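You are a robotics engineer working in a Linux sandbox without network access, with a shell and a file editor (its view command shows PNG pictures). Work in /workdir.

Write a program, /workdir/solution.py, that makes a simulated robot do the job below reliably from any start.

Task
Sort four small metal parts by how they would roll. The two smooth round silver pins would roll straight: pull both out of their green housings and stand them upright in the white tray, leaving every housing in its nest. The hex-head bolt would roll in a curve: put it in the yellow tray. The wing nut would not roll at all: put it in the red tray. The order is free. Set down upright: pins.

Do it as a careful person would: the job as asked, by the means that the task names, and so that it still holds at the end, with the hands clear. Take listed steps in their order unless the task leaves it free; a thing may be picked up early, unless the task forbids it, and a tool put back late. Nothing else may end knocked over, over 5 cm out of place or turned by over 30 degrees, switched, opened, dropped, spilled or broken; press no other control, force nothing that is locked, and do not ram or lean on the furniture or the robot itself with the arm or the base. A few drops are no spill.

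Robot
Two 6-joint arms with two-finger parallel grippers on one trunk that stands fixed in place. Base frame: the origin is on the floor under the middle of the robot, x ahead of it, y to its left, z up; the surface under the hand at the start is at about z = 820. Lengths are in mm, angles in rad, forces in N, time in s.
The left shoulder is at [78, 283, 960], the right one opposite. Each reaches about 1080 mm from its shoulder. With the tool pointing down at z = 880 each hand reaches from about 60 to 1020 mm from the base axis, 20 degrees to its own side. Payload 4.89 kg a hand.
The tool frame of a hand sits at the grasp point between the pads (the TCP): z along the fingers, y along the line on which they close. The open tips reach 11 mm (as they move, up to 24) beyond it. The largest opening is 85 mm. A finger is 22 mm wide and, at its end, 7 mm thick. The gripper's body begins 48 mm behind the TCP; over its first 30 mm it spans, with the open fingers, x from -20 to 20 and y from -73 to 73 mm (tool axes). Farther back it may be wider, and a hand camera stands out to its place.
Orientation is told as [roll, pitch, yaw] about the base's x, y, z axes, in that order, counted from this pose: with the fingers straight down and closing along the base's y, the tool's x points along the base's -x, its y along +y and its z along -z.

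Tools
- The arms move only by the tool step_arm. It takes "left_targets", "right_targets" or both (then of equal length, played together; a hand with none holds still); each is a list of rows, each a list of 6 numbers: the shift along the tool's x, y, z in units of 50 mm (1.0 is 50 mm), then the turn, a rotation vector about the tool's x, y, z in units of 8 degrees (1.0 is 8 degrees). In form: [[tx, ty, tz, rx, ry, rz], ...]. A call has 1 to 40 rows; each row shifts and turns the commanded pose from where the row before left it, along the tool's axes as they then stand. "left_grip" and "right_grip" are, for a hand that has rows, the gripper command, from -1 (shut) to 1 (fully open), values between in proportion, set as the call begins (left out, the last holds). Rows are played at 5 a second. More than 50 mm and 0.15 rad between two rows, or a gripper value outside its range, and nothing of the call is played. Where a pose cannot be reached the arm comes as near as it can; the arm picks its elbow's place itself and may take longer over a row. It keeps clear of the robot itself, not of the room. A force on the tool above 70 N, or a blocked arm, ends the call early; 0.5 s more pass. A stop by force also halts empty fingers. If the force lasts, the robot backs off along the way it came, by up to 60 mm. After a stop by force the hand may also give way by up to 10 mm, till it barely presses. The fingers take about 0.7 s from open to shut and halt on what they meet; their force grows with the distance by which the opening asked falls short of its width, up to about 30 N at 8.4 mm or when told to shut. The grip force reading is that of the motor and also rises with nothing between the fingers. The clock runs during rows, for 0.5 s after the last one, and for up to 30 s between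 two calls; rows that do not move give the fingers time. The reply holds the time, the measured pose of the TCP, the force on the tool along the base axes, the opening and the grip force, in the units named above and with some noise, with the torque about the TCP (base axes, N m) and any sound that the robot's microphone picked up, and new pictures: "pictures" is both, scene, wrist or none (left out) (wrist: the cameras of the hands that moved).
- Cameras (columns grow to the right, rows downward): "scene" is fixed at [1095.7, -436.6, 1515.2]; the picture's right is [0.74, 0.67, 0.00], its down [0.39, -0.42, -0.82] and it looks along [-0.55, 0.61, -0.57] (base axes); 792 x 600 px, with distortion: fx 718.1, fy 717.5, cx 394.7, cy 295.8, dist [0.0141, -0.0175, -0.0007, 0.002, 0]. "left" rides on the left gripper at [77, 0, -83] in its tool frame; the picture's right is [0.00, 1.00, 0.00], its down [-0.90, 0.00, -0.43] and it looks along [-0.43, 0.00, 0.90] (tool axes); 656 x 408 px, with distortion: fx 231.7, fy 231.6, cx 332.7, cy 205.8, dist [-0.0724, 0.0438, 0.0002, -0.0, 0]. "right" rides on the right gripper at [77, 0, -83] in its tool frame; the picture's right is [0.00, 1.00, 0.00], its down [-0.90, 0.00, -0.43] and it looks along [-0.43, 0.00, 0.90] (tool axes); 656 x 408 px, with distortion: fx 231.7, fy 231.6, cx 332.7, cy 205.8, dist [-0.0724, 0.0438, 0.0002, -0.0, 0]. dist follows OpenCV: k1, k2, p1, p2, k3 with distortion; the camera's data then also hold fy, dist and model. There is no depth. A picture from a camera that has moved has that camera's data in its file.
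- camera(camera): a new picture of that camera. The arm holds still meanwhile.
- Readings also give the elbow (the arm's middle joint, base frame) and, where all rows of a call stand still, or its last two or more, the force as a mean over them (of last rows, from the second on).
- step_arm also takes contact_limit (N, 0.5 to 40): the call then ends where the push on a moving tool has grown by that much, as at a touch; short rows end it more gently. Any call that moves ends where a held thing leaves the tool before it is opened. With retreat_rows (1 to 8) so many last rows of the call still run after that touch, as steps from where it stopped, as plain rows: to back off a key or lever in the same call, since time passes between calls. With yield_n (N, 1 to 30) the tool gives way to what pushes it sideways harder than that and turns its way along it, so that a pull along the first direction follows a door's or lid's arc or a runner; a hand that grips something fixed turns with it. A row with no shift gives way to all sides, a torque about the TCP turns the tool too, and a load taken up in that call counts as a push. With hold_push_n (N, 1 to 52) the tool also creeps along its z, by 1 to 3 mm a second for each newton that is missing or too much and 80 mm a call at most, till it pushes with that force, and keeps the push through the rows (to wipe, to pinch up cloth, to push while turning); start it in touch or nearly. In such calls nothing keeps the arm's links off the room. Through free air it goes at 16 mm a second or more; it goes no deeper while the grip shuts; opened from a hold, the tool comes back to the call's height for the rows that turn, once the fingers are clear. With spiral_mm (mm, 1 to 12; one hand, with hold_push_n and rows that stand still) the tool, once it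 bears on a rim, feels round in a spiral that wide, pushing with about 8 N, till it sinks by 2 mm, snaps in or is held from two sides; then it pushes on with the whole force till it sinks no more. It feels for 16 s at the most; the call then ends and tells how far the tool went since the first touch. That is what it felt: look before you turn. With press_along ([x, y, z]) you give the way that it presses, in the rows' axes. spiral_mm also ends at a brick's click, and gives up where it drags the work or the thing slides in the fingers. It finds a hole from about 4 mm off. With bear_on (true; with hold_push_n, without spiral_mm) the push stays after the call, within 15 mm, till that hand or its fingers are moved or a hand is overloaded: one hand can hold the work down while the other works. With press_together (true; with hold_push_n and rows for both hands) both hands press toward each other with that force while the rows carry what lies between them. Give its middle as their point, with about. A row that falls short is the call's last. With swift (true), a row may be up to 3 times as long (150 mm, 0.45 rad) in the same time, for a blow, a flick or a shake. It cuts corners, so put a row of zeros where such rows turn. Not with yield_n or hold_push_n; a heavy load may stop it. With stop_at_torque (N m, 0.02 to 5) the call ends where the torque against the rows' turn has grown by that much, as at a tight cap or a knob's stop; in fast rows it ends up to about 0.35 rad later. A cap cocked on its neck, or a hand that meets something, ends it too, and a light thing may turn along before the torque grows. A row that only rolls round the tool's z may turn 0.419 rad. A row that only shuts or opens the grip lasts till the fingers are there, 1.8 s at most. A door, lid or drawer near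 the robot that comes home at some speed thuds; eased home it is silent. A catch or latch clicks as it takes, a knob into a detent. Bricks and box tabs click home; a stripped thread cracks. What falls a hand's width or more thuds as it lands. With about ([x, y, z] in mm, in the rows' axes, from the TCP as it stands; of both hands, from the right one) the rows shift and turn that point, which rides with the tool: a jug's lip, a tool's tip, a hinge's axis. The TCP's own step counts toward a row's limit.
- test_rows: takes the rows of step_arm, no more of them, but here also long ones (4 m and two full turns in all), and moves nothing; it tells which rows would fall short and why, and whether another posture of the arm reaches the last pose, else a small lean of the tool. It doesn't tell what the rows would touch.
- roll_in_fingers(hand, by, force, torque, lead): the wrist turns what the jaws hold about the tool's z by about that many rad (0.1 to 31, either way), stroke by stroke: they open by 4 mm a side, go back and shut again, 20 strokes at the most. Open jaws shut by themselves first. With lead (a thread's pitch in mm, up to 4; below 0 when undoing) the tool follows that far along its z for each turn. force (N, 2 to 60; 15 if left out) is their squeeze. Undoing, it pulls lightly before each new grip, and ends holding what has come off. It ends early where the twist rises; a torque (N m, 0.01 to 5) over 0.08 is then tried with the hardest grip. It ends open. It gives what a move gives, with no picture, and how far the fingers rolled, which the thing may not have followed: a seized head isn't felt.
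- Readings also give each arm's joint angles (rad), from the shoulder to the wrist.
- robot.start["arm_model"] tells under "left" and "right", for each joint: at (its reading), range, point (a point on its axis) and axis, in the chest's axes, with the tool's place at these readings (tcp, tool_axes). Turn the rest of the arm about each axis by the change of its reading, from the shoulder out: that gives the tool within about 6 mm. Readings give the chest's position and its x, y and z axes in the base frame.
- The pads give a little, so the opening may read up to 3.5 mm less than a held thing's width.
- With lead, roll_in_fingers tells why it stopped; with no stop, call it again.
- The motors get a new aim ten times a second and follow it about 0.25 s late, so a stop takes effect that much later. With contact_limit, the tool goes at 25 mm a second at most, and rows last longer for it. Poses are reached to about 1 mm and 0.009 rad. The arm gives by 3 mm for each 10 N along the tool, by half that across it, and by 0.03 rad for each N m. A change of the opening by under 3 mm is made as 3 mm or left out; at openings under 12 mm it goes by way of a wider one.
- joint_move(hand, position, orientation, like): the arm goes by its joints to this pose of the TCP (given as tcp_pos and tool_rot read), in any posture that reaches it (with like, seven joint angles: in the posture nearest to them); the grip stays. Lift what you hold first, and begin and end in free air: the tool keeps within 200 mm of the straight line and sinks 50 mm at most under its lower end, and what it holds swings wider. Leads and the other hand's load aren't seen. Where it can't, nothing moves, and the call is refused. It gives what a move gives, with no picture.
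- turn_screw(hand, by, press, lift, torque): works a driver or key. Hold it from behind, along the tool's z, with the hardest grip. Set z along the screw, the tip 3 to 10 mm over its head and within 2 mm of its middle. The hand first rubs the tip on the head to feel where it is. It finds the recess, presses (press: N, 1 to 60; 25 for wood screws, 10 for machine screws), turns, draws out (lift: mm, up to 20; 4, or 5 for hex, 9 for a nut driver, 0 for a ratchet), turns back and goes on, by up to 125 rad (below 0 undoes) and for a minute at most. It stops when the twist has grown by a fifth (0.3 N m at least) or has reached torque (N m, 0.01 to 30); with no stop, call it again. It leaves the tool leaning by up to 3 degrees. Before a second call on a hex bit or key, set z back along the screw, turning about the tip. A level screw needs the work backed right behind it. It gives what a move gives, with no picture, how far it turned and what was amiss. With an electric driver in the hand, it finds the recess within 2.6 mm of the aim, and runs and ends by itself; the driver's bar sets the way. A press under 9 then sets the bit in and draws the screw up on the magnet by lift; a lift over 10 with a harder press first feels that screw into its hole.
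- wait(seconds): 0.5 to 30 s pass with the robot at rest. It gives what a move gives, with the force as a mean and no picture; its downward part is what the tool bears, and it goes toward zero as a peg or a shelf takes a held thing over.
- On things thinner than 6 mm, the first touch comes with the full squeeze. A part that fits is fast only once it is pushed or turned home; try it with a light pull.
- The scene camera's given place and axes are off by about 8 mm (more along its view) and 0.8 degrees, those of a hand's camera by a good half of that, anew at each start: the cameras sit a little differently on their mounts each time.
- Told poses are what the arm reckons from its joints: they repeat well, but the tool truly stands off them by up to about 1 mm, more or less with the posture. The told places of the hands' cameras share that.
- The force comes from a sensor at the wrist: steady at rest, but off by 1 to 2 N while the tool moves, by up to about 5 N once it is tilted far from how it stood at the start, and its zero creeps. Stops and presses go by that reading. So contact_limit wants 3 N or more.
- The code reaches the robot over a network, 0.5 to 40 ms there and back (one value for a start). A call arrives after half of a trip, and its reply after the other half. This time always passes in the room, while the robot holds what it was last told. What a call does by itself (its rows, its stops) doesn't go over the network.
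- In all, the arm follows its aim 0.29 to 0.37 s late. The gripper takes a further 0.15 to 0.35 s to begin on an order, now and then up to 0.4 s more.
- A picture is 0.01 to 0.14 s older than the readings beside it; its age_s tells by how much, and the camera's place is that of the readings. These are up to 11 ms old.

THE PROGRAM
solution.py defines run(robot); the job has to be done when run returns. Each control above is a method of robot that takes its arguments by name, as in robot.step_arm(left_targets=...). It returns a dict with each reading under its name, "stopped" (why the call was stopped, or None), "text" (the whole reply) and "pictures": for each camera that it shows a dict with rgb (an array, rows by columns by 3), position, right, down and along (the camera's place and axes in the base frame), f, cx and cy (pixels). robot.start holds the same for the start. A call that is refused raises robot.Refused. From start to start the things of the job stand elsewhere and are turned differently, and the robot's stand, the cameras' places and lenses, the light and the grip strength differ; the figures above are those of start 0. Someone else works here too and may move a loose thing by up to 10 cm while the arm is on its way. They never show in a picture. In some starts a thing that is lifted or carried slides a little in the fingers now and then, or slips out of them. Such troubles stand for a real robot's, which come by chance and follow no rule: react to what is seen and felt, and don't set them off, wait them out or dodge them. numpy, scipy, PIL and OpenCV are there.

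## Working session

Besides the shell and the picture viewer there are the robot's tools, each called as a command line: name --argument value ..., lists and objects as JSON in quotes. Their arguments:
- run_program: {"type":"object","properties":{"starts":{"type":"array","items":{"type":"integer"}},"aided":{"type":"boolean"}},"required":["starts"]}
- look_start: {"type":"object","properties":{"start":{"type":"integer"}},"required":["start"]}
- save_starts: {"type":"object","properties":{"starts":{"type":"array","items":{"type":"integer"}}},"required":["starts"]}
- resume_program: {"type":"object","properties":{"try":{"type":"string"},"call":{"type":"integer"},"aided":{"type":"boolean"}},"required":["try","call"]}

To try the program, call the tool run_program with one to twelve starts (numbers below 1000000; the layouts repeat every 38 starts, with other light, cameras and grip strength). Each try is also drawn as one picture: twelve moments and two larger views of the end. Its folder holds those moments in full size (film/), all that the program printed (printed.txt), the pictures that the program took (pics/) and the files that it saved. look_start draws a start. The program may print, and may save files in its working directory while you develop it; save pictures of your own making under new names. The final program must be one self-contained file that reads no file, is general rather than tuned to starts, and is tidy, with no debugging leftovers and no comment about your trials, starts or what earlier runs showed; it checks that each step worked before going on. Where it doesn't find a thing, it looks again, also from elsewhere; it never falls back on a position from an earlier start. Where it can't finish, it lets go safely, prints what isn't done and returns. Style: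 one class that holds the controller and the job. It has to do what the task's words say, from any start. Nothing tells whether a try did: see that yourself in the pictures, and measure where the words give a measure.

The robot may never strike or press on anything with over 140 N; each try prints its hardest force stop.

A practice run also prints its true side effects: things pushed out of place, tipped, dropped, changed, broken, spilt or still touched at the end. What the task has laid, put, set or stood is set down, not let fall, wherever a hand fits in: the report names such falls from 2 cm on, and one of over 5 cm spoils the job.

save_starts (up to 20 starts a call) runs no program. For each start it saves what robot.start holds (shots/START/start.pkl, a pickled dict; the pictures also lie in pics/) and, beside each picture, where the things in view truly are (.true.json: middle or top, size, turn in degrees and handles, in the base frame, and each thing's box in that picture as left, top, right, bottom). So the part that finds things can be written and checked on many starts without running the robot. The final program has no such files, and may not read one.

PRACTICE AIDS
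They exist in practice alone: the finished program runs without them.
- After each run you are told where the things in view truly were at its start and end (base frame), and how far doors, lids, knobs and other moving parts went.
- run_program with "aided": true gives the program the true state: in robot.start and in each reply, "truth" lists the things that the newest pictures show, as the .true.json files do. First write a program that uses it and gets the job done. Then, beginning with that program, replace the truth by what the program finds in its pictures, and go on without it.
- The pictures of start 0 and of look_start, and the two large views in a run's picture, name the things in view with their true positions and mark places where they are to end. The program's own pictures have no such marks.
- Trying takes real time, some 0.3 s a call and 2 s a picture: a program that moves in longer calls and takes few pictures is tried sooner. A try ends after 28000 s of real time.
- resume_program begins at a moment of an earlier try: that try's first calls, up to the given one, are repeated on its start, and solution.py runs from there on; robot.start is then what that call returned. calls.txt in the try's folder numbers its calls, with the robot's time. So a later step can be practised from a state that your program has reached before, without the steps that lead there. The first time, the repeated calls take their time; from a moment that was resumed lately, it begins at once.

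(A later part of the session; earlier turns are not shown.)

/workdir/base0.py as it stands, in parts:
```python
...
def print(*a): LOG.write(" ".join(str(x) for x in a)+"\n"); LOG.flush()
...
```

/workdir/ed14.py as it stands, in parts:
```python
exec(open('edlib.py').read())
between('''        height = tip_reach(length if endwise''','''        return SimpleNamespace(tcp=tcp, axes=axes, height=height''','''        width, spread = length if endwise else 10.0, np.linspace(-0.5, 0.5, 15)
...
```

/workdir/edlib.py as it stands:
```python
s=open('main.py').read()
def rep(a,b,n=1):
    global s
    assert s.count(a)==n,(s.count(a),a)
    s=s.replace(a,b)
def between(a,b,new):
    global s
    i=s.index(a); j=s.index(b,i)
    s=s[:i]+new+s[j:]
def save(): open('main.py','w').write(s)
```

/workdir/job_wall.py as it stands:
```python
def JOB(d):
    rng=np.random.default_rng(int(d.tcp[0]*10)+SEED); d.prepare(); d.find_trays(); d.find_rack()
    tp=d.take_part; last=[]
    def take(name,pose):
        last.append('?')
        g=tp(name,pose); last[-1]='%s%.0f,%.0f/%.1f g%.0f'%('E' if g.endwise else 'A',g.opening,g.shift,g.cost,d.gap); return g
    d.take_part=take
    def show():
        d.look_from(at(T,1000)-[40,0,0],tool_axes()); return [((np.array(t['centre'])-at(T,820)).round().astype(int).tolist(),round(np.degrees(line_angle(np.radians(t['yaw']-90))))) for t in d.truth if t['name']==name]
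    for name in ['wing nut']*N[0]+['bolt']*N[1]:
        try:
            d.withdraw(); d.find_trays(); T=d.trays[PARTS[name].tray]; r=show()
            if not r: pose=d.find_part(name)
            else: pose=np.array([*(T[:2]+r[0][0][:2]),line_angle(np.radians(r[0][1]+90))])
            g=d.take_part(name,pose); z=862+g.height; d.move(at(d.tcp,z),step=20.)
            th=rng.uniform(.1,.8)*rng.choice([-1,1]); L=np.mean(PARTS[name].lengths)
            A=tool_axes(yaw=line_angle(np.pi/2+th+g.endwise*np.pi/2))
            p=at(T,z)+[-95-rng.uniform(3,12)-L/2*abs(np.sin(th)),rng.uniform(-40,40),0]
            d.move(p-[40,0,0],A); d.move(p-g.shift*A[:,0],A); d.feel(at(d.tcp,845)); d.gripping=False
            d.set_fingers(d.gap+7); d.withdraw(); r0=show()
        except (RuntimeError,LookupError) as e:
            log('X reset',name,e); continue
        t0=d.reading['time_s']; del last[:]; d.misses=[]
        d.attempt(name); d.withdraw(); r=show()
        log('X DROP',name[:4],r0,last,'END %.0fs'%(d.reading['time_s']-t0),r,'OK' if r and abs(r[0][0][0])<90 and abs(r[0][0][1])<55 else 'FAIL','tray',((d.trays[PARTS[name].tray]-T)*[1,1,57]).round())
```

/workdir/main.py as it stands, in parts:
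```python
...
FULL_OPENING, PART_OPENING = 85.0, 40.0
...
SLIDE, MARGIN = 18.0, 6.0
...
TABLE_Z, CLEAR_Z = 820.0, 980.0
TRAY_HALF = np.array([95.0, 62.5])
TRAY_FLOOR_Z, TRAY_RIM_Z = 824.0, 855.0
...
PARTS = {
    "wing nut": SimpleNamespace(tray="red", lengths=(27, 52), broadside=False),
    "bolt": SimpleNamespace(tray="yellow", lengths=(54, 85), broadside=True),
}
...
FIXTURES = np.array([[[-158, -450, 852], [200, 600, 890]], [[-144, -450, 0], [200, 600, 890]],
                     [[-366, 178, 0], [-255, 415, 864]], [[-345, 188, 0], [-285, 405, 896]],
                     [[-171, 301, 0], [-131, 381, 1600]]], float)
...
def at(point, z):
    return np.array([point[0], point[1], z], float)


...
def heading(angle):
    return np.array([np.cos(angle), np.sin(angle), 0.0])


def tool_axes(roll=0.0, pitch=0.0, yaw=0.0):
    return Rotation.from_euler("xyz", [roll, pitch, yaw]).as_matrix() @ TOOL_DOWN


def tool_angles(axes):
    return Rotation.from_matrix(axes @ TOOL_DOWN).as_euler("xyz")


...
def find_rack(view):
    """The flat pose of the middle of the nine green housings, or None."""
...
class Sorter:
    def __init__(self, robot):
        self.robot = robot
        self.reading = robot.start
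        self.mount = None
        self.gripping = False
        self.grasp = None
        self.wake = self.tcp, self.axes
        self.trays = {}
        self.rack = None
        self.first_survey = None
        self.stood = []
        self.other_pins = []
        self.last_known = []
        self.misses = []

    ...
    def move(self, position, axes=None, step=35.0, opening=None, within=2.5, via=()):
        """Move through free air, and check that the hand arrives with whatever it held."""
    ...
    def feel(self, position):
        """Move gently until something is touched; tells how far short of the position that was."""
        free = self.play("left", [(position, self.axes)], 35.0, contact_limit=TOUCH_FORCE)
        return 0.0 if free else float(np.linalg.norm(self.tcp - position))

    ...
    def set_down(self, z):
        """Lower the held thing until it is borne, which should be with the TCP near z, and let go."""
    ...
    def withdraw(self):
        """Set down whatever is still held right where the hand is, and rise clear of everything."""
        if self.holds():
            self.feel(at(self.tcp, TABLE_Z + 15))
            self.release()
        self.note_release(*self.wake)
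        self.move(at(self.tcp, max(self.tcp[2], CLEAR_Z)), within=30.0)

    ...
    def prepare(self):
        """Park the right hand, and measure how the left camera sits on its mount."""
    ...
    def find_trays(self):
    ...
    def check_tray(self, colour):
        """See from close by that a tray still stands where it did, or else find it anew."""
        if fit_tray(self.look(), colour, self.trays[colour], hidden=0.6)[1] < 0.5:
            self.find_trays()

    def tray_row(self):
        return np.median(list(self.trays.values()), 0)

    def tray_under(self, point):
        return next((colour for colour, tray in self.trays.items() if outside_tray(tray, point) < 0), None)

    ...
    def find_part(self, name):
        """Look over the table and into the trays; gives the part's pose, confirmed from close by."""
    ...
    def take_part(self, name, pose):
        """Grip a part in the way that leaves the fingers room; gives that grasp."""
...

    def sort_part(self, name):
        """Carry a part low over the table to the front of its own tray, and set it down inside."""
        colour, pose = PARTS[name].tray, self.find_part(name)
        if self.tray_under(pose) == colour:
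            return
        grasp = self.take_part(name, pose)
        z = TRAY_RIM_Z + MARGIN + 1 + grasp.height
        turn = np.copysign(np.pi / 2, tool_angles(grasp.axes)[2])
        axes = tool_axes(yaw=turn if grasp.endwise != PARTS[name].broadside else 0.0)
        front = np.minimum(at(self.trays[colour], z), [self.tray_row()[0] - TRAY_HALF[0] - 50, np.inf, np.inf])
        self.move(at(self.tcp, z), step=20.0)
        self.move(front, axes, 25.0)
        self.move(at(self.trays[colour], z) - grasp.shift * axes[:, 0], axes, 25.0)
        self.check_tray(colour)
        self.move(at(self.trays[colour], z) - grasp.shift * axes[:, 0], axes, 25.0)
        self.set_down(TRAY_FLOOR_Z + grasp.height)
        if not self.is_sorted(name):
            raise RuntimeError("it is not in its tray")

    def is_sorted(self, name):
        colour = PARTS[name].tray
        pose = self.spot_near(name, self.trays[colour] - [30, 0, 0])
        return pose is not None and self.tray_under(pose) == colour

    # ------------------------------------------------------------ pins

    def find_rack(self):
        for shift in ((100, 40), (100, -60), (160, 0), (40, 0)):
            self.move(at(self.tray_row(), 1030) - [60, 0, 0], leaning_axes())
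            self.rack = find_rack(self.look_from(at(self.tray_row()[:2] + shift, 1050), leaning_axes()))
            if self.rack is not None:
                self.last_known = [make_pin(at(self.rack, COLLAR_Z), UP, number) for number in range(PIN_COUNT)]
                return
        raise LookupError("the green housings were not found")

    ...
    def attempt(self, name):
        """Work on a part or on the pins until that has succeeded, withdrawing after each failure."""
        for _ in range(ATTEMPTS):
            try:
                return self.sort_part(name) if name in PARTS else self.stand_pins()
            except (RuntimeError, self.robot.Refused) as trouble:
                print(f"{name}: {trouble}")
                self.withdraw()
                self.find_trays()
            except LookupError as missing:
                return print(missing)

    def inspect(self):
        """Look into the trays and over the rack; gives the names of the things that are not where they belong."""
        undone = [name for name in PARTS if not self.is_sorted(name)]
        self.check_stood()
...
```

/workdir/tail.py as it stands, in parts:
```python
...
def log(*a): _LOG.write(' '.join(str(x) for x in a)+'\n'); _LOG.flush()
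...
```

View /workdir/m.png

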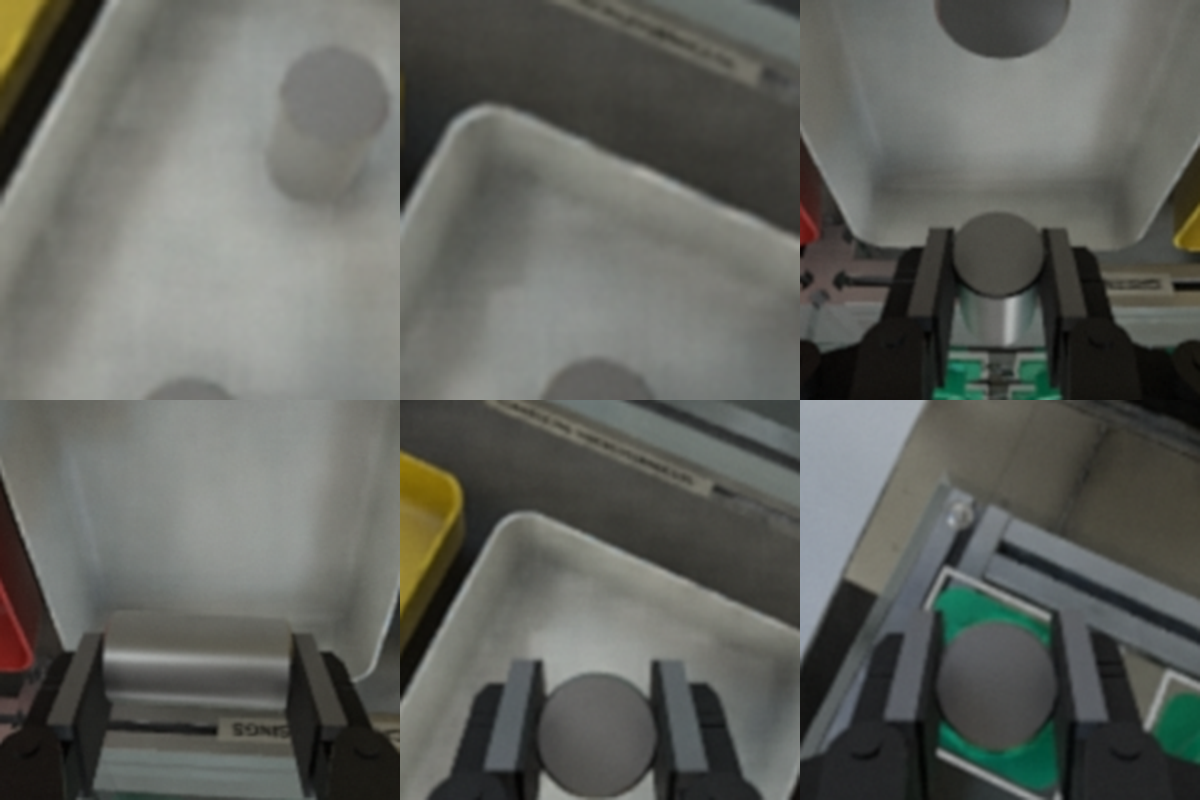

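```bash
cd /workdir && cat job_kick.py; grep -h "^X slip [0-9]" runs/01[456]*/log.txt | cut -c8-90 | awk '{$1=""; print}' | sort | head -70; grep -h "^SLIDE" runs/*/log.txt | awk '$2>2.5{printf "%s ",$2} END{print NR}'; grep -h "^X ok slide" runs/*/log.txt | awk '$4>2{printf "%s ",$4} END{print NR}'
```

```text
def tpin(t):
    y,ti=np.radians(t['yaw']-90),np.radians(t['tilt']); return make_pin(np.array(t['centre']),np.array([np.cos(y)*np.sin(ti),np.sin(y)*np.sin(ti),np.cos(ti)]),0)
def JOB(d):
    d.prepare(); d.find_trays(); d.find_rack(); A=leaning_axes(); W=d.trays['white']
    d.look_from(at(d.rack,1030)+[-60,30,0],A)
    P=lambda:[t for t in d.truth if 'alum' in t['name']]
    mine=lambda:min(P(),key=lambda t:t['centre'][0])
    V=[10.6,15.6,8.5,13.]; k=int(d.mount[0]*100)%4; c=None
    for n in range(150):
        try:
            if c is None:
                if n: d.look_from(at(W,1030)+[-30,0,0],A)
                t=mine(); pin=tpin(t)
                if not pin.upright or d.tray_under(pin.centre)!='white' or outside_tray(W,pin.centre)>-36:
                    log('X fix',t['centre'],t['yaw'],t['tilt']); g,o=d.choose_grasp([pin]); d.take_pin(g,o); d.put_pin(g); d.stood=[]; continue
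                c=pin.centre
            depth=V[k%4]; low=(23.7-depth)*np.cos(LEAN)+11*np.sin(LEAN); off=(1+low)*UP-depth*A[:,2]
            d.move(c+off+35*UP,A,opening=44.); d.move(c+off,step=20.); d.grip(); t0=d.reading['time_s']
        except RuntimeError as e:
            log('X trouble',e); d.withdraw(); c=None; continue
        except LookupError as e:
            log('X end',e); return
        try:
            d.move(c+off+44*UP,step=10.)
            a,b=(np.array([W[0]+s,W[1],872.])+off for s in (-35,35))
            d.move(at(W,872)+off,A,9.,via=[(p,A) for p in (a,b,a)]); c=at(W,848)
            d.move(c+off+4*UP,step=10.); d.feel(c+off-5*UP); d.check_grip(); d.release()
        except RuntimeError as e:
            was=d.wake[0]-off; t=d.reading['time_s']-t0; z=d.tcp[2]-off[2]-848; d.withdraw(); d.look_from(at(W,1030)+[-30,0,0],A)
            q=mine(); r=np.array(q['centre'])-was
            log('X slip',n,'depth',depth,'t %.1f z %.0f'%(t,z),'fwd %.0f side %.0f'%(r@heading(HEADING),r@heading(HEADING+np.pi/2)),'tilt',q['tilt'],'along %.0f'%(r[:2]@tpin(q).axis[:2]),str(e)[:22])
            c=None; k+=1
 depth 10.6 t 1.4 z 40 fwd -3 side -0 tilt 180 along 0 the fingers are empty
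 depth 10.6 t 1.4 z 44 fwd -28 side 12 tilt 90 along -30 the fingers are empty
 depth 10.6 t 1.4 z 44 fwd -6 side 0 tilt 180 along 0 the fingers are empty
 depth 10.6 t 1.5 z 44 fwd -2 side -4 tilt 0 along 0 the fingers are empty
 depth 10.6 t 1.5 z 45 fwd -43 side 12 tilt 90 along -44 the fingers are empty
 depth 10.6 t 1.7 z 44 fwd -2 side 3 tilt 0 along 0 the fingers are empty
 depth 10.6 t 1.7 z 44 fwd -22 side -18 tilt 90 along -28 the fingers are empty
 depth 10.6 t 1.8 z 44 fwd -52 side -8 tilt 90 along -49 the fingers are empty
 depth 10.6 t 3.3 z 44 fwd 10 side 1 tilt 180 along 0 the fingers are empty
 depth 10.6 t 9.8 z 7 fwd -5 side 1 tilt 0 along 0 the hand does not reac
 depth 13.0 t 1.5 z 44 fwd -3 side 1 tilt 0 along 0 the fingers are empty
 depth 13.0 t 1.6 z 44 fwd -39 side 10 tilt 90 along -36 the fingers are empty
 depth 13.0 t 1.6 z 44 fwd -66 side 6 tilt 90 along 37 the fingers are empty
 depth 13.0 t 1.7 z 44 fwd -0 side 8 tilt 180 along 0 the fingers are empty
 depth 13.0 t 1.8 z 44 fwd -52 side -10 tilt 90 along 46 the fingers are empty
 depth 13.0 t 10.2 z -9 fwd 1 side 2 tilt 0 along 0 the hand does not reac
 depth 13.0 t 3.1 z 44 fwd -19 side -39 tilt 90 along 43 the fingers are empty
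 depth 13.0 t 4.6 z 24 fwd 12 side -7 tilt 180 along 0 the fingers are empty
 depth 15.6 t 1.3 z 40 fwd 0 side -0 tilt 180 along 0 the fingers are empty
 depth 15.6 t 1.5 z 44 fwd -2 side -30 tilt 90 along 30 the fingers are empty
 depth 15.6 t 1.6 z 44 fwd -23 side 6 tilt 90 along 14 the fingers are empty
 depth 15.6 t 1.6 z 44 fwd -48 side -19 tilt 90 along -51 the fingers are empty
 depth 15.6 t 1.7 z 44 fwd -34 side -31 tilt 90 along -46 the fingers are empty
 depth 15.6 t 1.7 z 44 fwd -39 side 14 tilt 90 along 42 the fingers are empty
 depth 15.6 t 1.7 z 45 fwd -5 side 6 tilt 180 along 0 the fingers are empty
 depth 15.6 t 1.8 z 44 fwd -62 side -13 tilt 90 along -63 the fingers are empty
 depth 15.6 t 1.8 z 44 fwd -63 side -2 tilt 90 along -50 the fingers are empty
 depth 15.6 t 1.9 z 44 fwd 39 side -37 tilt 90 along 32 the fingers are empty
 depth 15.6 t 3.1 z 44 fwd -47 side 24 tilt 90 along 52 the fingers are empty
 depth 8.5 t 1.3 z 41 fwd 1 side -3 tilt 180 along 0 the fingers are empty
 depth 8.5 t 1.4 z 41 fwd 2 side -1 tilt 0 along 0 the fingers are empty
 depth 8.5 t 1.5 z 43 fwd 1 side 2 tilt 180 along 0 the fingers are empty
 depth 8.5 t 1.5 z 44 fwd -0 side -1 tilt 180 along 0 the fingers are empty
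 depth 8.5 t 1.6 z 44 fwd 2 side -0 tilt 0 along 0 the fingers are empty
 depth 8.5 t 1.8 z 44 fwd -40 side 51 tilt 90 along -65 the fingers are empty
 depth 8.5 t 1.8 z 44 fwd -42 side 27 tilt 90 along -41 the fingers are empty
 depth 8.5 t 3.3 z 44 fwd 54 side 2 tilt 90 along 54 the fingers are empty
 lean 25 depth 15.0 t 1.3 z 949 fwd -2 side -0 tilt 0 housed False
 lean 25 depth 15.0 t 1.6 z 946 fwd 8 side 132 tilt 90 housed False
 lean 25 depth 15.0 t 1.7 z 949 fwd 99 side 90 tilt 90 housed False
 lean 25 depth 15.0 t 15.8 z 948 fwd 10 side -1 tilt 0 housed True
 lean 25 depth 6.0 t 1.4 z 949 fwd 4 side 1 tilt 0 housed False
 lean 25 depth 6.0 t 1.5 z 948 fwd -4 side 3 tilt 0 housed False
 lean 25 depth 6.0 t 1.7 z 947 fwd 2 side 0 tilt 0 housed False
 lean 25 depth 6.0 t 8.5 z 949 fwd 13 side -1 tilt 0 housed True
 lean 40 depth 15.6 t 1.3 z 948 fwd -0 side 0 tilt 0 housed False
 lean 40 depth 15.6 t 1.3 z 948 fwd -1 side 0 tilt 0 housed False
 lean 40 depth 15.6 t 1.7 z 949 fwd -25 side -31 tilt 90 housed False
 lean 40 depth 15.6 t 1.7 z 949 fwd -35 side -29 tilt 87 housed False
 lean 40 depth 20.0 t 1.3 z 948 fwd 1 side -1 tilt 0 housed False
 lean 40 depth 20.0 t 1.7 z 948 fwd 4 side 19 tilt 90 housed False
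 lean 40 depth 20.0 t 10.1 z 913 fwd -40 side -76 tilt 0 housed False
 lean 40 depth 9.0 t 1.3 z 949 fwd 5 side -5 tilt 0 housed False
 lean 40 depth 9.0 t 1.5 z 947 fwd 4 side -0 tilt 0 housed False
 lean 40 depth 9.0 t 1.6 z 947 fwd 2 side 0 tilt 0 housed False
 lift 32.0 t 4.0 [ 2. -4. 0.] tilt 0 rim
 lift 32.0 t 4.0 [1. 1. 0.] tilt 0 rim
 lift 32.0 t 4.3 [ 0. -0. 0.] tilt 0 rim
 lift 32.0 t 4.3 [-7. -3. 14.] tilt 22 rim
 lift 32.0 t 4.4 [-2. 2. 0.] tilt 0 rim
 lift 32.0 t 4.5 [-5. -3. 14.] tilt 22 rim
 lift 38.0 t 1.3 [-0. 1. 0.] tilt 0 the fingers are empty
 lift 38.0 t 4.3 [-1. -4. 0.] tilt 0 rim
 lift 38.0 t 4.7 [2. 1. 0.] tilt 0 rim
 lift 44.0 t 1.8 [-11. -5. 13.] tilt 38 the fingers are empty
 lift 44.0 t 4.7 [ 2. -2. 0.] tilt 0 rim
 lift 44.0 t 4.9 [-5. -1. 0.] tilt 0 rim
 lift 44.0 t 5.1 [-9. -2. 14.] tilt 21 rim
 lift 44.0 t 5.3 [1. 1. 0.] tilt 0 rim
2.8 3.0 3.0 18.0 3.3 3.8 2.7 2.8 5.2 3.5 3.8 147
4 32
```

```bash
cd /workdir && cat > ed15.py <<'E'
exec(open('edlib.py').read())
between('''    def sort_part(self, name):''','''    def is_sorted(''','''    def sort_part(self, name):
        """Carry a part low over the open table, come at its own tray from the front, and set it down inside."""
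        colour, pose = PARTS[name].tray, self.find_part(name)
        if self.tray_under(pose) == colour:
            return
        grasp = self.take_part(name, pose)
        z = TRAY_RIM_Z + MARGIN + 1 + grasp.height
        turn = np.copysign(np.pi / 2, tool_angles(grasp.axes)[2])
        axes = tool_axes(yaw=turn if grasp.endwise != PARTS[name].broadside else 0.0)
        offset, (x, y, _) = grasp.shift * axes[:, 0], self.trays[colour]
        front = np.array([min(x, self.tray_row()[0]) - 2 * TRAY_HALF[0], y, z])
        self.move(at(self.tcp, z), step=20.0)
        self.move(at(self.trays[colour], z) - offset, axes, 25.0, via=[(front - offset, axes)])
        self.check_tray(colour)
        self.move(at(self.trays[colour], z) - offset, axes, 25.0)
        self.set_down(TRAY_FLOOR_Z + grasp.height)
        if not self.is_sorted(name):
            raise RuntimeError("it is not in its tray")

    def ease_tray(self, colour):
        """Slide a tray back a little by its far wall, once at most: a part may lie under its front rim."""
        tray = self.trays[colour]
        way = min(self.rack[0] + FIXTURES[0, 0, 0] - tray[0] - TRAY_HALF[0] - MARGIN, 22.0)
        if colour in self.eased or way < 5:
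            return
        self.eased.add(colour)
        self.move(at(tray, CLEAR_Z), tool_axes(yaw=tray[2]), opening=PART_OPENING)
        self.move(at(tray, TRAY_RIM_Z + 45))
        if not self.feel(at(tray, TRAY_RIM_Z + 14)):
            self.feel(self.tcp + (TRAY_HALF[0] - 14 + way) * heading(tray[2]))
        self.withdraw()
        self.find_trays()

''')
rep('''        self.trays = {}
''','''        self.trays = {}
        self.eased = set()
''')
rep('''            except LookupError as missing:
                return print(missing)
''','''            except LookupError as missing:
                print(missing)
                break
        if name in PARTS:
            self.ease_tray(PARTS[name].tray)
''')
save()
s=open('job_wall.py').read()
rep("d.attempt(name); d.withdraw(); r=show()","""d.eased=set(); d.attempt(name); d.withdraw()
        if d.eased: last.append('EASED'); d.attempt(name); d.withdraw()
        r=show(); Tn=d.trays[PARTS[name].tray]
        if Tn[0]>596:
            d.move(at(Tn,980),tool_axes(),opening=40.); d.move(at(Tn,869)); d.feel(np.array([590-81.,Tn[1],869])); d.withdraw()""")
rep("rng.uniform(3,12)-L/2","rng.uniform(0,8)-L/2")
rep("abs(r[0][0][0])<90","abs(r[0][0][0]+T[0]-Tn[0])<88")
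rep("((d.trays[PARTS[name].tray]-T)","((Tn-T)")
open('job_wall.py','w').write(s)
E
python3 ed15.py; (cat main.py tail.py job_wall.py; echo "SEED=1; N=(8,9)") > solution.py
```

```text
(no output)
```

run_program --starts '[4029,4032,4037]' --aided true

```text
start 4029: the program ran to its end; ended at 1111 s after 663 calls; force stops 0; side effects: none; picture: runs/039_start4029/film.png
truly, at the start (base frame, mm): short aluminium pin middle [871.0, 29.0, 911.0], turned -90.0 degrees; pass tray top [590.0, -95.0, 822.0], turned -90.0 degrees; short aluminium pin middle [972.0, 29.0, 911.0], turned -90.0 degrees; bolt middle [314.0, 159.0, 829.0], turned -103.0 degrees; hold tray middle [590.0, 45.0, 837.0], turned -90.0 degrees; wing nut middle [338.0, -193.0, 830.0], turned -11.0 degrees; reject tray middle [590.0, -235.0, 837.0], turned -90.0 degrees; recipe dial middle [555.0, 217.0, 880.0], turned to -45.0 degrees (shut -45.0, open 45.0); beacon switch middle [555.0, 272.0, 880.0], turned to 90.0 degrees (shut 0.0, open 90.0); inspect button middle [555.0, 162.0, 880.0], slid to -0.0 (shut 0.0, open 4.0); camera switch middle [555.0, 325.0, 880.0], turned to 90.0 degrees (shut 0.0, open 90.0); pin block middle [585.0, -375.0, 832.0], turned 0.0 degrees; pass tray middle [590.0, -95.0, 837.0], turned -90.0 degrees; bearing housing middle [772.0, -236.0, 898.0], turned -91.0 degrees; bearing housing middle [772.0, -318.0, 898.0], turned -90.0 degrees; laptop power plug middle [540.0, -497.0, 865.0], turned 90.0 degrees
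truly, at the end (base frame, mm): short aluminium pin middle [871.0, 29.0, 911.0], turned -90.0 degrees; pass tray top [593.0, -95.0, 822.0], turned -89.0 degrees; short aluminium pin middle [972.0, 29.0, 911.0], turned -90.0 degrees; bolt middle [593.0, 43.0, 833.0], turned 110.0 degrees; hold tray middle [596.0, 38.0, 837.0], turned -90.0 degrees; wing nut middle [592.0, -250.0, 829.0], turned -28.0 degrees; reject tray middle [593.0, -242.0, 837.0], turned -91.0 degrees; inspect button middle [555.0, 162.0, 880.0], slid to -0.0 (shut 0.0, open 4.0); pass tray middle [593.0, -95.0, 837.0], turned -89.0 degrees; bearing housing middle [772.0, 29.0, 897.0], turned -91.0 degrees; recipe dial middle [555.0, 217.0, 880.0], turned to -45.0 degrees (shut -45.0, open 45.0); bearing housing middle [772.0, -52.0, 897.0], turned -90.0 degrees; beacon switch middle [555.0, 272.0, 880.0], turned to 90.0 degrees (shut 0.0, open 90.0); bearing housing middle [772.0, -131.0, 897.0], turned -90.0 degrees; bearing housing middle [871.0, 29.0, 897.0], turned -90.0 degrees; bearing housing middle [871.0, -51.0, 897.0], turned -90.0 degrees
truly, parts that move: recipe dial turns from -45 (shut) to 45 (open) degrees: -45 at the start, -45 to -45 on the way, -45 at the end; beacon switch turns from 0 (shut) to 90 (open) degrees: 90 at the start, 90 to 90 on the way, 90 at the end; inspect button slides from 0 (shut) to 4 (open) mm: -0 at the start, -0 to -0 on the way, -0 at the end; camera switch turns from 0 (shut) to 90 (open) degrees: 90 at the start, 90 to 90 on the way, 90 at the end

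start 4032: the program ran to its end; ended at 1096 s after 641 calls; force stops 0; side effects: none; picture: runs/039_start4032/film.png
truly, at the start (base frame, mm): short aluminium pin middle [871.0, 129.0, 911.0], turned -90.0 degrees; pass tray top [590.0, 5.0, 822.0], turned -90.0 degrees; short aluminium pin middle [972.0, 129.0, 911.0], turned -90.0 degrees; bolt middle [422.0, 217.0, 829.0], turned 77.0 degrees; hold tray middle [590.0, 145.0, 837.0], turned -90.0 degrees; wing nut middle [406.0, -18.0, 830.0], turned 120.0 degrees; reject tray middle [590.0, -135.0, 837.0], turned -90.0 degrees; inspect button middle [555.0, 262.0, 880.0], slid to -0.0 (shut 0.0, open 4.0); recipe dial middle [555.0, 317.0, 880.0], turned to -45.0 degrees (shut -45.0, open 45.0); bearing housing middle [772.0, -136.0, 898.0], turned -91.0 degrees; beacon switch middle [555.0, 372.0, 880.0], turned to 90.0 degrees (shut 0.0, open 90.0); bearing housing middle [772.0, -218.0, 898.0], turned -90.0 degrees; pin block middle [585.0, -275.0, 832.0], turned 0.0 degrees; pass tray middle [590.0, 5.0, 837.0], turned -90.0 degrees; bearing housing middle [772.0, -31.0, 897.0], turned -90.0 degrees; camera switch middle [555.0, 425.0, 880.0], turned to 90.0 degrees (shut 0.0, open 90.0)
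truly, at the end (base frame, mm): short aluminium pin middle [871.0, 129.0, 911.0], turned -90.0 degrees; pass tray top [590.0, 5.0, 822.0], turned -90.0 degrees; short aluminium pin middle [972.0, 129.0, 911.0], turned -90.0 degrees; bolt middle [594.0, 143.0, 830.0], turned 94.0 degrees; hold tray middle [595.0, 144.0, 837.0], turned -90.0 degrees; wing nut middle [589.0, -140.0, 834.0], turned -51.0 degrees; reject tray middle [601.0, -135.0, 837.0], turned -91.0 degrees; inspect button middle [555.0, 262.0, 880.0], slid to -0.0 (shut 0.0, open 4.0); recipe dial middle [555.0, 317.0, 880.0], turned to -45.0 degrees (shut -45.0, open 45.0); pass tray middle [590.0, 5.0, 837.0], turned -90.0 degrees; bearing housing middle [772.0, 129.0, 897.0], turned -91.0 degrees; beacon switch middle [555.0, 372.0, 880.0], turned to 90.0 degrees (shut 0.0, open 90.0); bearing housing middle [772.0, 49.0, 897.0], turned -90.0 degrees; bearing housing middle [772.0, -31.0, 897.0], turned -90.0 degrees; camera switch middle [555.0, 425.0, 880.0], turned to 90.0 degrees (shut 0.0, open 90.0); bearing housing middle [871.0, 129.0, 897.0], turned -90.0 degrees
truly, parts that move: inspect button slides from 0 (shut) to 4 (open) mm: -0 at the start, -0 to -0 on the way, -0 at the end; recipe dial turns from -45 (shut) to 45 (open) degrees: -45 at the start, -45 to -45 on the way, -45 at the end; beacon switch turns from 0 (shut) to 90 (open) degrees: 90 at the start, 90 to 90 on the way, 90 at the end; camera switch turns from 0 (shut) to 90 (open) degrees: 90 at the start, 90 to 90 on the way, 90 at the end
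wing nut: the fingers are empty
wing nut: the fingers are empty
wing nut: a finger landed on something
bolt: the fingers are empty
bolt: the fingers are empty
bolt: the fingers are empty

start 4037: the program ran to its end; ended at 1075 s after 543 calls; force stops 0; side effects: none; picture: runs/039_start4037/film.png
truly, at the start (base frame, mm): short aluminium pin middle [871.0, 129.0, 911.0], turned -90.0 degrees; pass tray top [590.0, 5.0, 822.0], turned -90.0 degrees; short aluminium pin middle [972.0, 129.0, 911.0], turned -90.0 degrees; bolt middle [265.0, -27.0, 829.0], turned 52.0 degrees; hold tray middle [590.0, 145.0, 837.0], turned -90.0 degrees; wing nut middle [406.0, -35.0, 830.0], turned -160.0 degrees; reject tray middle [590.0, -135.0, 837.0], turned -90.0 degrees; inspect button middle [555.0, 262.0, 880.0], slid to -0.0 (shut 0.0, open 4.0); recipe dial middle [555.0, 317.0, 880.0], turned to -45.0 degrees (shut -45.0, open 45.0); beacon switch middle [555.0, 372.0, 880.0], turned to 90.0 degrees (shut 0.0, open 90.0); camera switch middle [555.0, 425.0, 880.0], turned to 90.0 degrees (shut 0.0, open 90.0); laptop power plug middle [540.0, -397.0, 865.0], turned 90.0 degrees; pin block middle [585.0, -275.0, 832.0], turned 0.0 degrees; bearing housing middle [772.0, -218.0, 898.0], turned -90.0 degrees; bearing housing middle [772.0, -298.0, 898.0], turned -90.0 degrees; camera data plug middle [540.0, -483.0, 877.0], turned 90.0 degrees
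truly, at the end (base frame, mm): short aluminium pin middle [871.0, 129.0, 911.0], turned -90.0 degrees; pass tray top [590.0, 5.0, 822.0], turned -90.0 degrees; short aluminium pin middle [972.0, 129.0, 911.0], turned -90.0 degrees; bolt middle [610.0, 199.0, 831.0], turned 173.0 degrees; hold tray middle [595.0, 148.0, 837.0], turned -90.0 degrees; wing nut middle [477.0, -124.0, 825.0], turned -60.0 degrees; reject tray middle [596.0, -135.0, 837.0], turned -90.0 degrees; inspect button middle [555.0, 262.0, 880.0], slid to -0.0 (shut 0.0, open 4.0); pass tray middle [590.0, 5.0, 837.0], turned -90.0 degrees; recipe dial middle [555.0, 317.0, 880.0], turned to -45.0 degrees (shut -45.0, open 45.0); bearing housing middle [772.0, 129.0, 897.0], turned -91.0 degrees; bearing housing middle [772.0, 48.0, 897.0], turned -90.0 degrees; beacon switch middle [555.0, 372.0, 880.0], turned to 90.0 degrees (shut 0.0, open 90.0); bearing housing middle [772.0, -31.0, 897.0], turned -90.0 degrees; camera switch middle [555.0, 425.0, 880.0], turned to 90.0 degrees (shut 0.0, open 90.0); bearing housing middle [871.0, 129.0, 897.0], turned -90.0 degrees
truly, parts that move: inspect button slides from 0 (shut) to 4 (open) mm: -0 at the start, -0 to -0 on the way, -0 at the end; recipe dial turns from -45 (shut) to 45 (open) degrees: -45 at the start, -45 to -45 on the way, -45 at the end; beacon switch turns from 0 (shut) to 90 (open) degrees: 90 at the start, 90 to 90 on the way, 90 at the end; camera switch turns from 0 (shut) to 90 (open) degrees: 90 at the start, 90 to 90 on the way, 90 at the end
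wing nut: the fingers are empty
wing nut: the fingers are empty
wing nut: the fingers are empty
```

```bash
cd /workdir && cp main_v5.py solution.py; grep -h '^X' runs/039_*/log.txt | cut -c3- | sed 's/DROP //; s/[][()]//g; s/  */ /g'
```

```text
reset wing nut the fingers are empty
reset wing nut the fingers are empty
wing -117, -19, 10, -40 'A40,-13/2.5 g12' END 31s 0, 1, 14, 89 OK tray 0. 0. 0.
wing -118, -13, 10, -43 'A40,-9/2.1 g14' END 32s -2, 0, 14, -75 OK tray 0. 0. 0.
wing -108, 16, 10, 9 'E54,0/2.9 g8' END 47s -4, -9, 10, -44 OK tray 0. 0. 0.
wing -101, 77, 10, -14 'E54,0/2.9 g13' END 63s 36, -40, 15, -6 OK tray 35. -1. -1.
wing -128, -21, 5, 19 'A27,0/1.1 g17' END 32s 0, -3, 9, -89 OK tray 0. 0. 0.
wing -117, 0, 5, 49 'A40,-4/1.6 g13' END 30s 2, -6, 9, 62 OK tray 0. 0. 0.
bolt -113, 2, 9, 22 'E84,0/4.3 g57' END 31s 3, 0, 13, 21 OK tray 0. 0. 0.
bolt -116, 51, 8, 10 'E84,0/2.0 g58' END 41s 2, 1, 12, 3 OK tray 0. 0. 0.
bolt -121, 3, 8, 37 'A27,-23/3.0 g10' END 32s -1, 7, 12, 3 OK tray 0. 0. 0.
bolt -117, 8, 8, -22 'E84,0/2.6 g57' END 31s -2, 1, 12, -21 OK tray 0. 0. 0.
bolt -114, -14, 5, -27 'E84,0/6.0 g20' END 41s 24, 15, 9, -54 OK tray 0. 0. 0.
bolt -126, -14, 5, 41 'A40,0/1.2 g10' END 32s 1, 4, 9, 1 OK tray 0. 0. 0.
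bolt -118, 30, 5, -21 'E84,0/2.3 g58' END 31s 4, 1, 9, -9 OK tray 0. 0. 0.
bolt -132, 6, 9, -42 'A27,0/0.7 g10' END 31s 1, -2, 13, -1 OK tray 0. 0. 0.
reset bolt the fingers are empty
reset wing nut the fingers are empty
wing -110, -20, 10, 40 'E54,0/5.5 g14' END 35s 0, -1, 14, 0 OK tray 0. 0. 0.
wing -135, 28, 5, -28 'A40,0/0.0 g16', 'A40,0/0.0 g12' END 57s -1, 0, 14, -90 OK tray 0. -0. -0.
wing -100, 21, 10, -18 'E54,0/2.4 g13' END 44s -10, 3, 9, 13 OK tray 0. 0. 0.
wing -106, 35, 6, 21 'E54,0/2.7 g30' END 45s 4, 0, 10, -45 OK tray 0. 0. 0.
reset wing nut the fingers are empty
wing -114, 11, 5, 45 'A40,-13/2.5 g8', 'A40,-13/2.1 g8' END 52s 0, -7, 10, 46 OK tray 0. -1. -0.
wing -102, -3, 10, -29 '?', 'E54,0/4.3 g16' END 60s -2, -7, 14, 39 OK tray 0. -0. 0.
reset bolt the fingers are empty
reset bolt the fingers are empty
bolt -102, 5, 6, -6 'E84,0/2.4 g58', 'E84,0/2.4 g58' END 64s 12, -1, 9, 0 OK tray 4. -0. 0.
reset bolt the fingers are empty
bolt -130, -30, 6, 4 'A27,0/0.7 g10' END 32s 0, 4, 10, -2 OK tray 0. 0. 0.
bolt -115, 19, 6, 19 'E84,0/2.6 g58' END 40s -1, -2, 10, 21 OK tray 0. 0. 0.
reset bolt the fingers are empty
bolt -110, 9, 8, 7 'E84,0/2.4 g58' END 32s 8, 0, 12, 6 OK tray 0. 0. 0.
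bolt -130, 19, 5, -10 'A40,0/0.8 g10', 'A40,0/0.0 g10', 'A40,0/0.0 g10' END 87s 4, -1, 10, 4 OK tray 5. -1. -0.
reset wing nut the fingers are empty
wing -102, -22, 10, -4 'E54,0/2.4 g38' END 44s 0, -10, 14, 88 OK tray 0. 0. 0.
wing -108, -12, 10, -25 'E54,0/5.8 g16' END 36s 1, 7, 14, 22 OK tray 0. 0. 0.
wing -107, 27, 10, -11 'E54,0/2.9 g12' END 39s 0, -7, 14, 0 OK tray 0. 0. 0.
wing -106, 19, 10, -18 'E54,0/4.3 g16' END 46s 0, 10, 14, -1 OK tray 0. 0. 0.
wing -109, 0, 10, -19 'E54,0/2.7 g14' END 37s 0, -4, 14, 16 OK tray 0. 0. 0.
wing -121, -14, 5, -75 'A40,0/0.0 g10', 'A40,0/0.0 g9', 'A40,0/0.0 g10' END 95s -38, 42, 9, 87 OK tray 2. 1. 0.
reset wing nut the fingers are empty
bolt -125, -5, 9, 42 'A40,-15/1.5 g20' END 32s 0, 1, 13, -1 OK tray 0. 0. 0.
reset bolt it is no longer where it was
reset bolt it is no longer where it was
reset bolt it is no longer where it was
reset bolt it is no longer where it was
reset bolt it is no longer where it was
reset bolt it is no longer where it was
bolt -118, -2, 9, 31 'A27,-23/3.4 g10' END 32s 1, 5, 13, -1 OK tray 0. 0. 0.
reset bolt the fingers are empty
```

```bash
cd /workdir && n=$(grep -n "X DROP wing \[(\[-101, 77" runs/039_start4029/log.txt | cut -d: -f1); sed -n "$((n-75)),$((n))p" runs/039_start4029/log.txt | grep -v "find_tray \|via" | sed 's/array//g; s/  */ /g' | cut -c1-190
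```

```text
t266 feel [ 596.8 -239.2 836.5] [ 0. 0. -90.] err [ 0.4 -0.1 12.8] F [0.8, 0.0, 1.7] gap 7.2 33.8 stopped in row 2 (left hand): the force on the tool changed by as much as was asked; the c
t268 move [ 597.2 -239.3 950. ] [ 0. 0. -90.] err [0.5 0.5 0.2] F [0.8, -0.8, 0.0] gap 26.9 0.0 
t273 move [ 627.5 -238.9 950. ] [0. 0. 0.] err [-0.4 -0.3 -0.5] F [0.4, -1.3, -0.4] gap 85.2 0.1 
LOOK 37 is_sorted/spot_near/look_from [(' pin', [871.0, 29.0, 911.0], -90.0, 0), (' pin', [972.0, 29.0, 911.0], -90.0, 0), ('bolt', [314.0, 159.0, 829.0], -103.0, 0), (' nut', [593.0, -248.0
 find_islands [(([ 595. , -249.9]), 47, 45)]
t274 move [ 627.1 -239.2 980. ] [-0. 0. 0.] err [ 0.2 0.3 -0.9] F [0.8, -0.8, -0.2] gap 85.2 0.1 
t275 move [ 557.5 -238.9 1000. ] [0. 0. 0.] err [-0.3 -0.1 0.6] F [0.7, -1.0, 0.1] gap 85.2 0.0 
LOOK 38 JOB/show/look_from [(' pin', [871.0, 29.0, 911.0], -90.0, 0), (' pin', [972.0, 29.0, 911.0], -90.0, 0), ('bolt', [314.0, 159.0, 829.0], -103.0, 0), (' nut', [593.0, -248.0, 830.0], -
t277 move [ 597.5 -238.9 980. ] [0. 0. 0.] err [-0.3 0.2 0.1] F [0.6, -0.5, 0.1] gap 40.1 0.1 
t278 move [ 597.5 -238.9 869. ] [-0. 0. -0.] err [ 0. -0.2 0.1] F [0.5, -0.5, 0.4] gap 40.1 0.1 
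t282 feel [ 509. -238.9 869. ] [-0. 0. 0.] err [ 0. 0.3 -0.1] F [0.7, -1.5, -0.2] gap 40.1 0.1 
t284 move [ 509. -238.6 980. ] [-0. 0. -0.] err [ 0.4 -0.1 0.1] F [0.2, -0.7, -0.4] gap 40.1 0.0 
X DROP wing [([-108, 16, 10], 9)] ['E54,0/2.9 g8'] END 47s [([-4, -9, 10], -44)] OK tray [0. 0. 0.]
t285 move [ 509.4 -238.7 980.1] [-0. 0. -0.] err [ 0.1 -0.1 -0.1] F [0.2, -0.7, -0.4] gap 40.1 0.1 
t287 move [ 560. 30. 1120.] [0. 0. 0.] err [ 0.2 0.3 -0.1] F [0.4, -0.8, 0.0] gap 85.2 0.1 
LOOK 39 JOB/find_trays/look_from [(' pin', [871.0, 29.0, 911.0], -90.0, 0), (' pin', [972.0, 29.0, 911.0], -90.0, 0), ('bolt', [314.0, 159.0, 829.0], -103.0, 0), (' nut', [579.0, -250.0, 830
t295 move [ 548. -241.5 1000. ] [0. 0. 0.] err [ 0.1 -0.2 -1. ] F [0.2, -0.4, 0.3] gap 85.2 0.1 
LOOK 40 JOB/show/look_from [(' pin', [871.0, 29.0, 911.0], -90.0, 0), (' pin', [972.0, 29.0, 911.0], -90.0, 0), ('bolt', [314.0, 159.0, 829.0], -103.0, 0), (' nut', [579.0, -250.0, 830.0], -
t298 move [ 579. -249.5 930. ] [ 0. 0. 44.] err [ 0.5 0.1 -0.4] F [0.9, -0.6, -0.1] gap 40.1 0.0 
t300 feel [ 579. -249.5 890. ] [ 0. 0. 44.] err [ 0.3 0. -0.2] F [0.6, -0.3, -0.2] gap 40.1 0.0 
LOOK 41 take/take_part/hover_over [(' pin', [871.0, 29.0, 911.0], -90.0, 0), (' pin', [972.0, 29.0, 911.0], -90.0, 0), ('bolt', [314.0, 159.0, 829.0], -103.0, 0), (' nut', [579.0, -250.0, 83
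 find_islands [(([ 581.4, -248.6]), 45, 44)]
t301 move [ 581.4 -248.6 885. ] [ 0. 0. 45.] err [ 0.3 -0. 0.9] F [0.1, -0.8, 0.1] gap 40.1 0.1 
t303 feel [ 581.4 -248.6 850. ] [ 0. 0. 45.] err [ 0.1 -0.3 -0.6] F [-0.1, -1.1, 0.8] gap 40.1 0.2 
t306 move [ 581.5 -248.9 888. ] [ 0. 0. 45.] err [-0.4 0.1 0.4] F [0.0, -0.3, -0.9] gap 15.6 34.9 
t307 move [ 445.4 -232.7 888. ] [ 0. 0. 73.] err [-0.1 0. -0.5] F [0.5, -0.8, -0.3] gap 15.6 34.3 
t308 move [ 485.4 -232.7 888. ] [ 0. 0. 73.] err [ 0.3 0. -0.6] F [0.0, -0.5, -0.2] gap 15.6 34.5 
t310 feel [ 485.7 -232.7 845. ] [-0. -0. 73.] err [ 0. -0.3 35.5] F [1.0, -1.1, 1.3] gap 15.6 35.3 stopped in row 1 (left hand): the force on the tool changed by as much as was asked; the c
t313 move [ 485.8 -233. 980. ] [ 0. -0. 73.] err [-0.3 0.5 -0.7] F [0.2, -1.0, -0.7] gap 22.3 0.1 
t317 move [ 548. -241.5 1000. ] [0. 0. 0.] err [-0.3 0.8 0.8] F [0.6, -0.2, -0.5] gap 85.2 0.1 
LOOK 42 JOB/show/look_from [(' pin', [871.0, 29.0, 911.0], -90.0, 0), (' pin', [972.0, 29.0, 911.0], -90.0, 0), ('bolt', [314.0, 159.0, 829.0], -103.0, 0), (' nut', [487.0, -165.0, 830.0], 7
t319 move [ 470. 50. 1080.] [ 0. 15. 0.] err [-0.4 0.1 -0.9] F [0.6, 0.1, 0.6] gap 85.2 0.1 
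LOOK 43 sort_part/find_part/look_from [(' pin', [871.0, 29.0, 911.0], -90.0, 0), (' pin', [972.0, 29.0, 911.0], -90.0, 0), ('bolt', [314.0, 159.0, 829.0], -103.0, 0), (' nut', [487.0, -165.0
 find_islands [(([ 483.8, -171. ]), -84, 44), (([316.6, 161.4]), 79, 70)]
t322 move [ 543.8 -171. 950. ] [0. 0. 0.] err [ 1.1 -0. 0.5] F [0.8, -0.9, 0.2] gap 85.2 0.1 
LOOK 44 find_part/spot_near/look_from [(' pin', [871.0, 29.0, 911.0], -90.0, 0), (' pin', [972.0, 29.0, 911.0], -90.0, 0), ('bolt', [314.0, 159.0, 829.0], -103.0, 0), (' nut', [487.0, -165.0
 find_islands [(([ 486.5, -167.7]), 81, 43)]
t326 move [ 486.5 -167.7 930. ] [ 0. 0. 81.] err [-0.5 0.1 -0.2] F [1.0, -0.8, 0.2] gap 40.3 0.0 
t328 feel [ 486.5 -167.7 890. ] [ 0. 0. 81.] err [-0.3 -0. 0.2] F [0.6, -1.1, 0.5] gap 40.3 0.1 
LOOK 45 take/take_part/hover_over [(' pin', [871.0, 29.0, 911.0], -90.0, 0), (' pin', [972.0, 29.0, 911.0], -90.0, 0), ('bolt', [314.0, 159.0, 829.0], -103.0, 0), (' nut', [487.0, -165.0, 83
 find_islands [(([ 485.8, -160.9]), 75, 43)]
t332 move [ 478.1 -158.8 885. ] [ 0. 0. -5.] err [ 0.9 -0.3 0. ] F [0.2, -0.1, 0.3] gap 54.5 0.1 
t334 feel [ 478.1 -158.8 844.5] [ 0. 0. -5.] err [ 0.1 -0.1 0.1] F [0.7, -1.2, 0.0] gap 54.5 0.0 
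t337 move [ 478.1 -158.7 886.5] [-0. -0. -5.] err [-0.1 0. -1.1] F [0.3, -0.8, -0.2] gap 7.9 31.5 
t342 move [ 588. -241.5 886.5] [ 0. 0. -90.] err [ 0.7 0. -0. ] F [0.0, -0.6, -0.5] gap 2.9 29.3 
LOOK 46 attempt/sort_part/check_tray [(' pin', [871.0, 29.0, 911.0], -90.0, 0), (' pin', [972.0, 29.0, 911.0], -90.0, 0), ('bolt', [314.0, 159.0, 829.0], -103.0, 0), (' nut', [589.0, -257.0,
 fit_tray ('red', ([ 584., -244., 0.]), 0.4)
t343 move [ 588.7 -241.5 980. ] [ 0. 0. -90.] err [0. 0. 0.6] F [0.6, -1.3, -0.5] gap 2.9 28.3 
t348 move [ 560. 30. 1120.] [0. 0. 0.] err [1.2 0.3 0.2] F [0.2, -1.0, 0.2] gap 2.9 29.0 
LOOK 47 check_tray/find_trays/look_from [(' pin', [871.0, 29.0, 911.0], -90.0, 0), (' pin', [972.0, 29.0, 911.0], -90.0, 0), ('bolt', [314.0, 159.0, 829.0], -103.0, 0), (' nut', [577.0, 31.0
t357 move [ 623. -242.9 886.5] [ 0. 0. -90.] err [ 0.6 -0.1 1. ] F [0.2, -0.5, 0.0] gap 2.9 28.7 
t359 feel [ 623.6 -243. 836.5] [ 0. -0. -90.] err [ 0. 0.3 24.8] F [-0.1, -0.1, 1.3] gap 2.9 28.8 stopped in row 2 (left hand): the force on the tool changed by as much as was asked; the c
t362 move [ 623.6 -242.7 950. ] [ 0. -0. -90.] err [ 0.5 -0.2 -0.3] F [0.5, -0.3, 0.2] gap 22.8 0.1 
t366 move [ 653. -242.9 950. ] [0. 0. 0.] err [-0.4 -0.1 0.1] F [0.8, -0.8, 0.2] gap 84.7 0.1 
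LOOK 48 is_sorted/spot_near/look_from [(' pin', [871.0, 29.0, 911.0], -90.0, 0), (' pin', [972.0, 29.0, 911.0], -90.0, 0), ('bolt', [314.0, 159.0, 829.0], -103.0, 0), (' nut', [624.0, -282.0
 find_islands [(([ 627.8, -285. ]), -90, 44)]
t367 move [ 652.6 -243. 980. ] [0. 0. 0.] err [ -0.1 1.3 -10.8] F [0.9, -0.6, 0.3] gap 84.7 0.0 
t368 move [ 652.5 -241.7 980. ] [-0. -0. 0.] err [-2.2 1.8 -0.5] F [0.2, -0.4, -0.6] gap 84.7 0.1 
t370 move [ 548. -241.5 1000. ] [0. 0. 0.] err [ 0.8 -1.6 1.3] F [0.8, -0.5, 0.0] gap 84.7 0.2 
LOOK 49 JOB/show/look_from [(' pin', [871.0, 29.0, 911.0], -90.0, 0), (' pin', [972.0, 29.0, 911.0], -90.0, 0), ('bolt', [314.0, 159.0, 829.0], -103.0, 0), (' nut', [624.0, -282.0, 835.0], 8
t372 move [ 623. -242.9 980. ] [0. 0. 0.] err [ 0.4 0.4 -1.5] F [0.1, 0.0, 0.6] gap 39.6 0.1 
t373 move [ 623. -242.9 869. ] [ 0. 0. -0.] err [ 0. -0.4 1.1] F [0.1, -0.9, -0.3] gap 40.1 0.0 
t378 feel [ 509. -242.9 869. ] [ 0. 0. -0.] err [ 0.1 -0.2 0.1] F [0.9, -0.4, -0.1] gap 39.6 0.1 
t380 move [ 509.1 -243.1 980. ] [ 0. -0. -0.] err [ 0.1 -0.4 -1.3] F [0.1, -0.7, 0.3] gap 40.1 0.1 
X DROP wing [([-101, 77, 10], -14)] ['E54,0/2.9 g13'] END 63s [([36, -40, 15], -6)] OK tray [35. -1. -1.]
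```

```bash
cd /workdir && cat > job_ease.py <<'E'
def JOB(d):
    d.prepare(); d.find_trays(); d.find_rack()
    for c in ('red','yellow'):
        T=d.trays[c].copy(); d.ease_tray(c); log('X',c,T,((d.trays[c]-T)*[1,1,57]).round()); d.ease_tray(c)
E
cat main.py tail.py job_ease.py > solution.py
```

```text
(no output)
```

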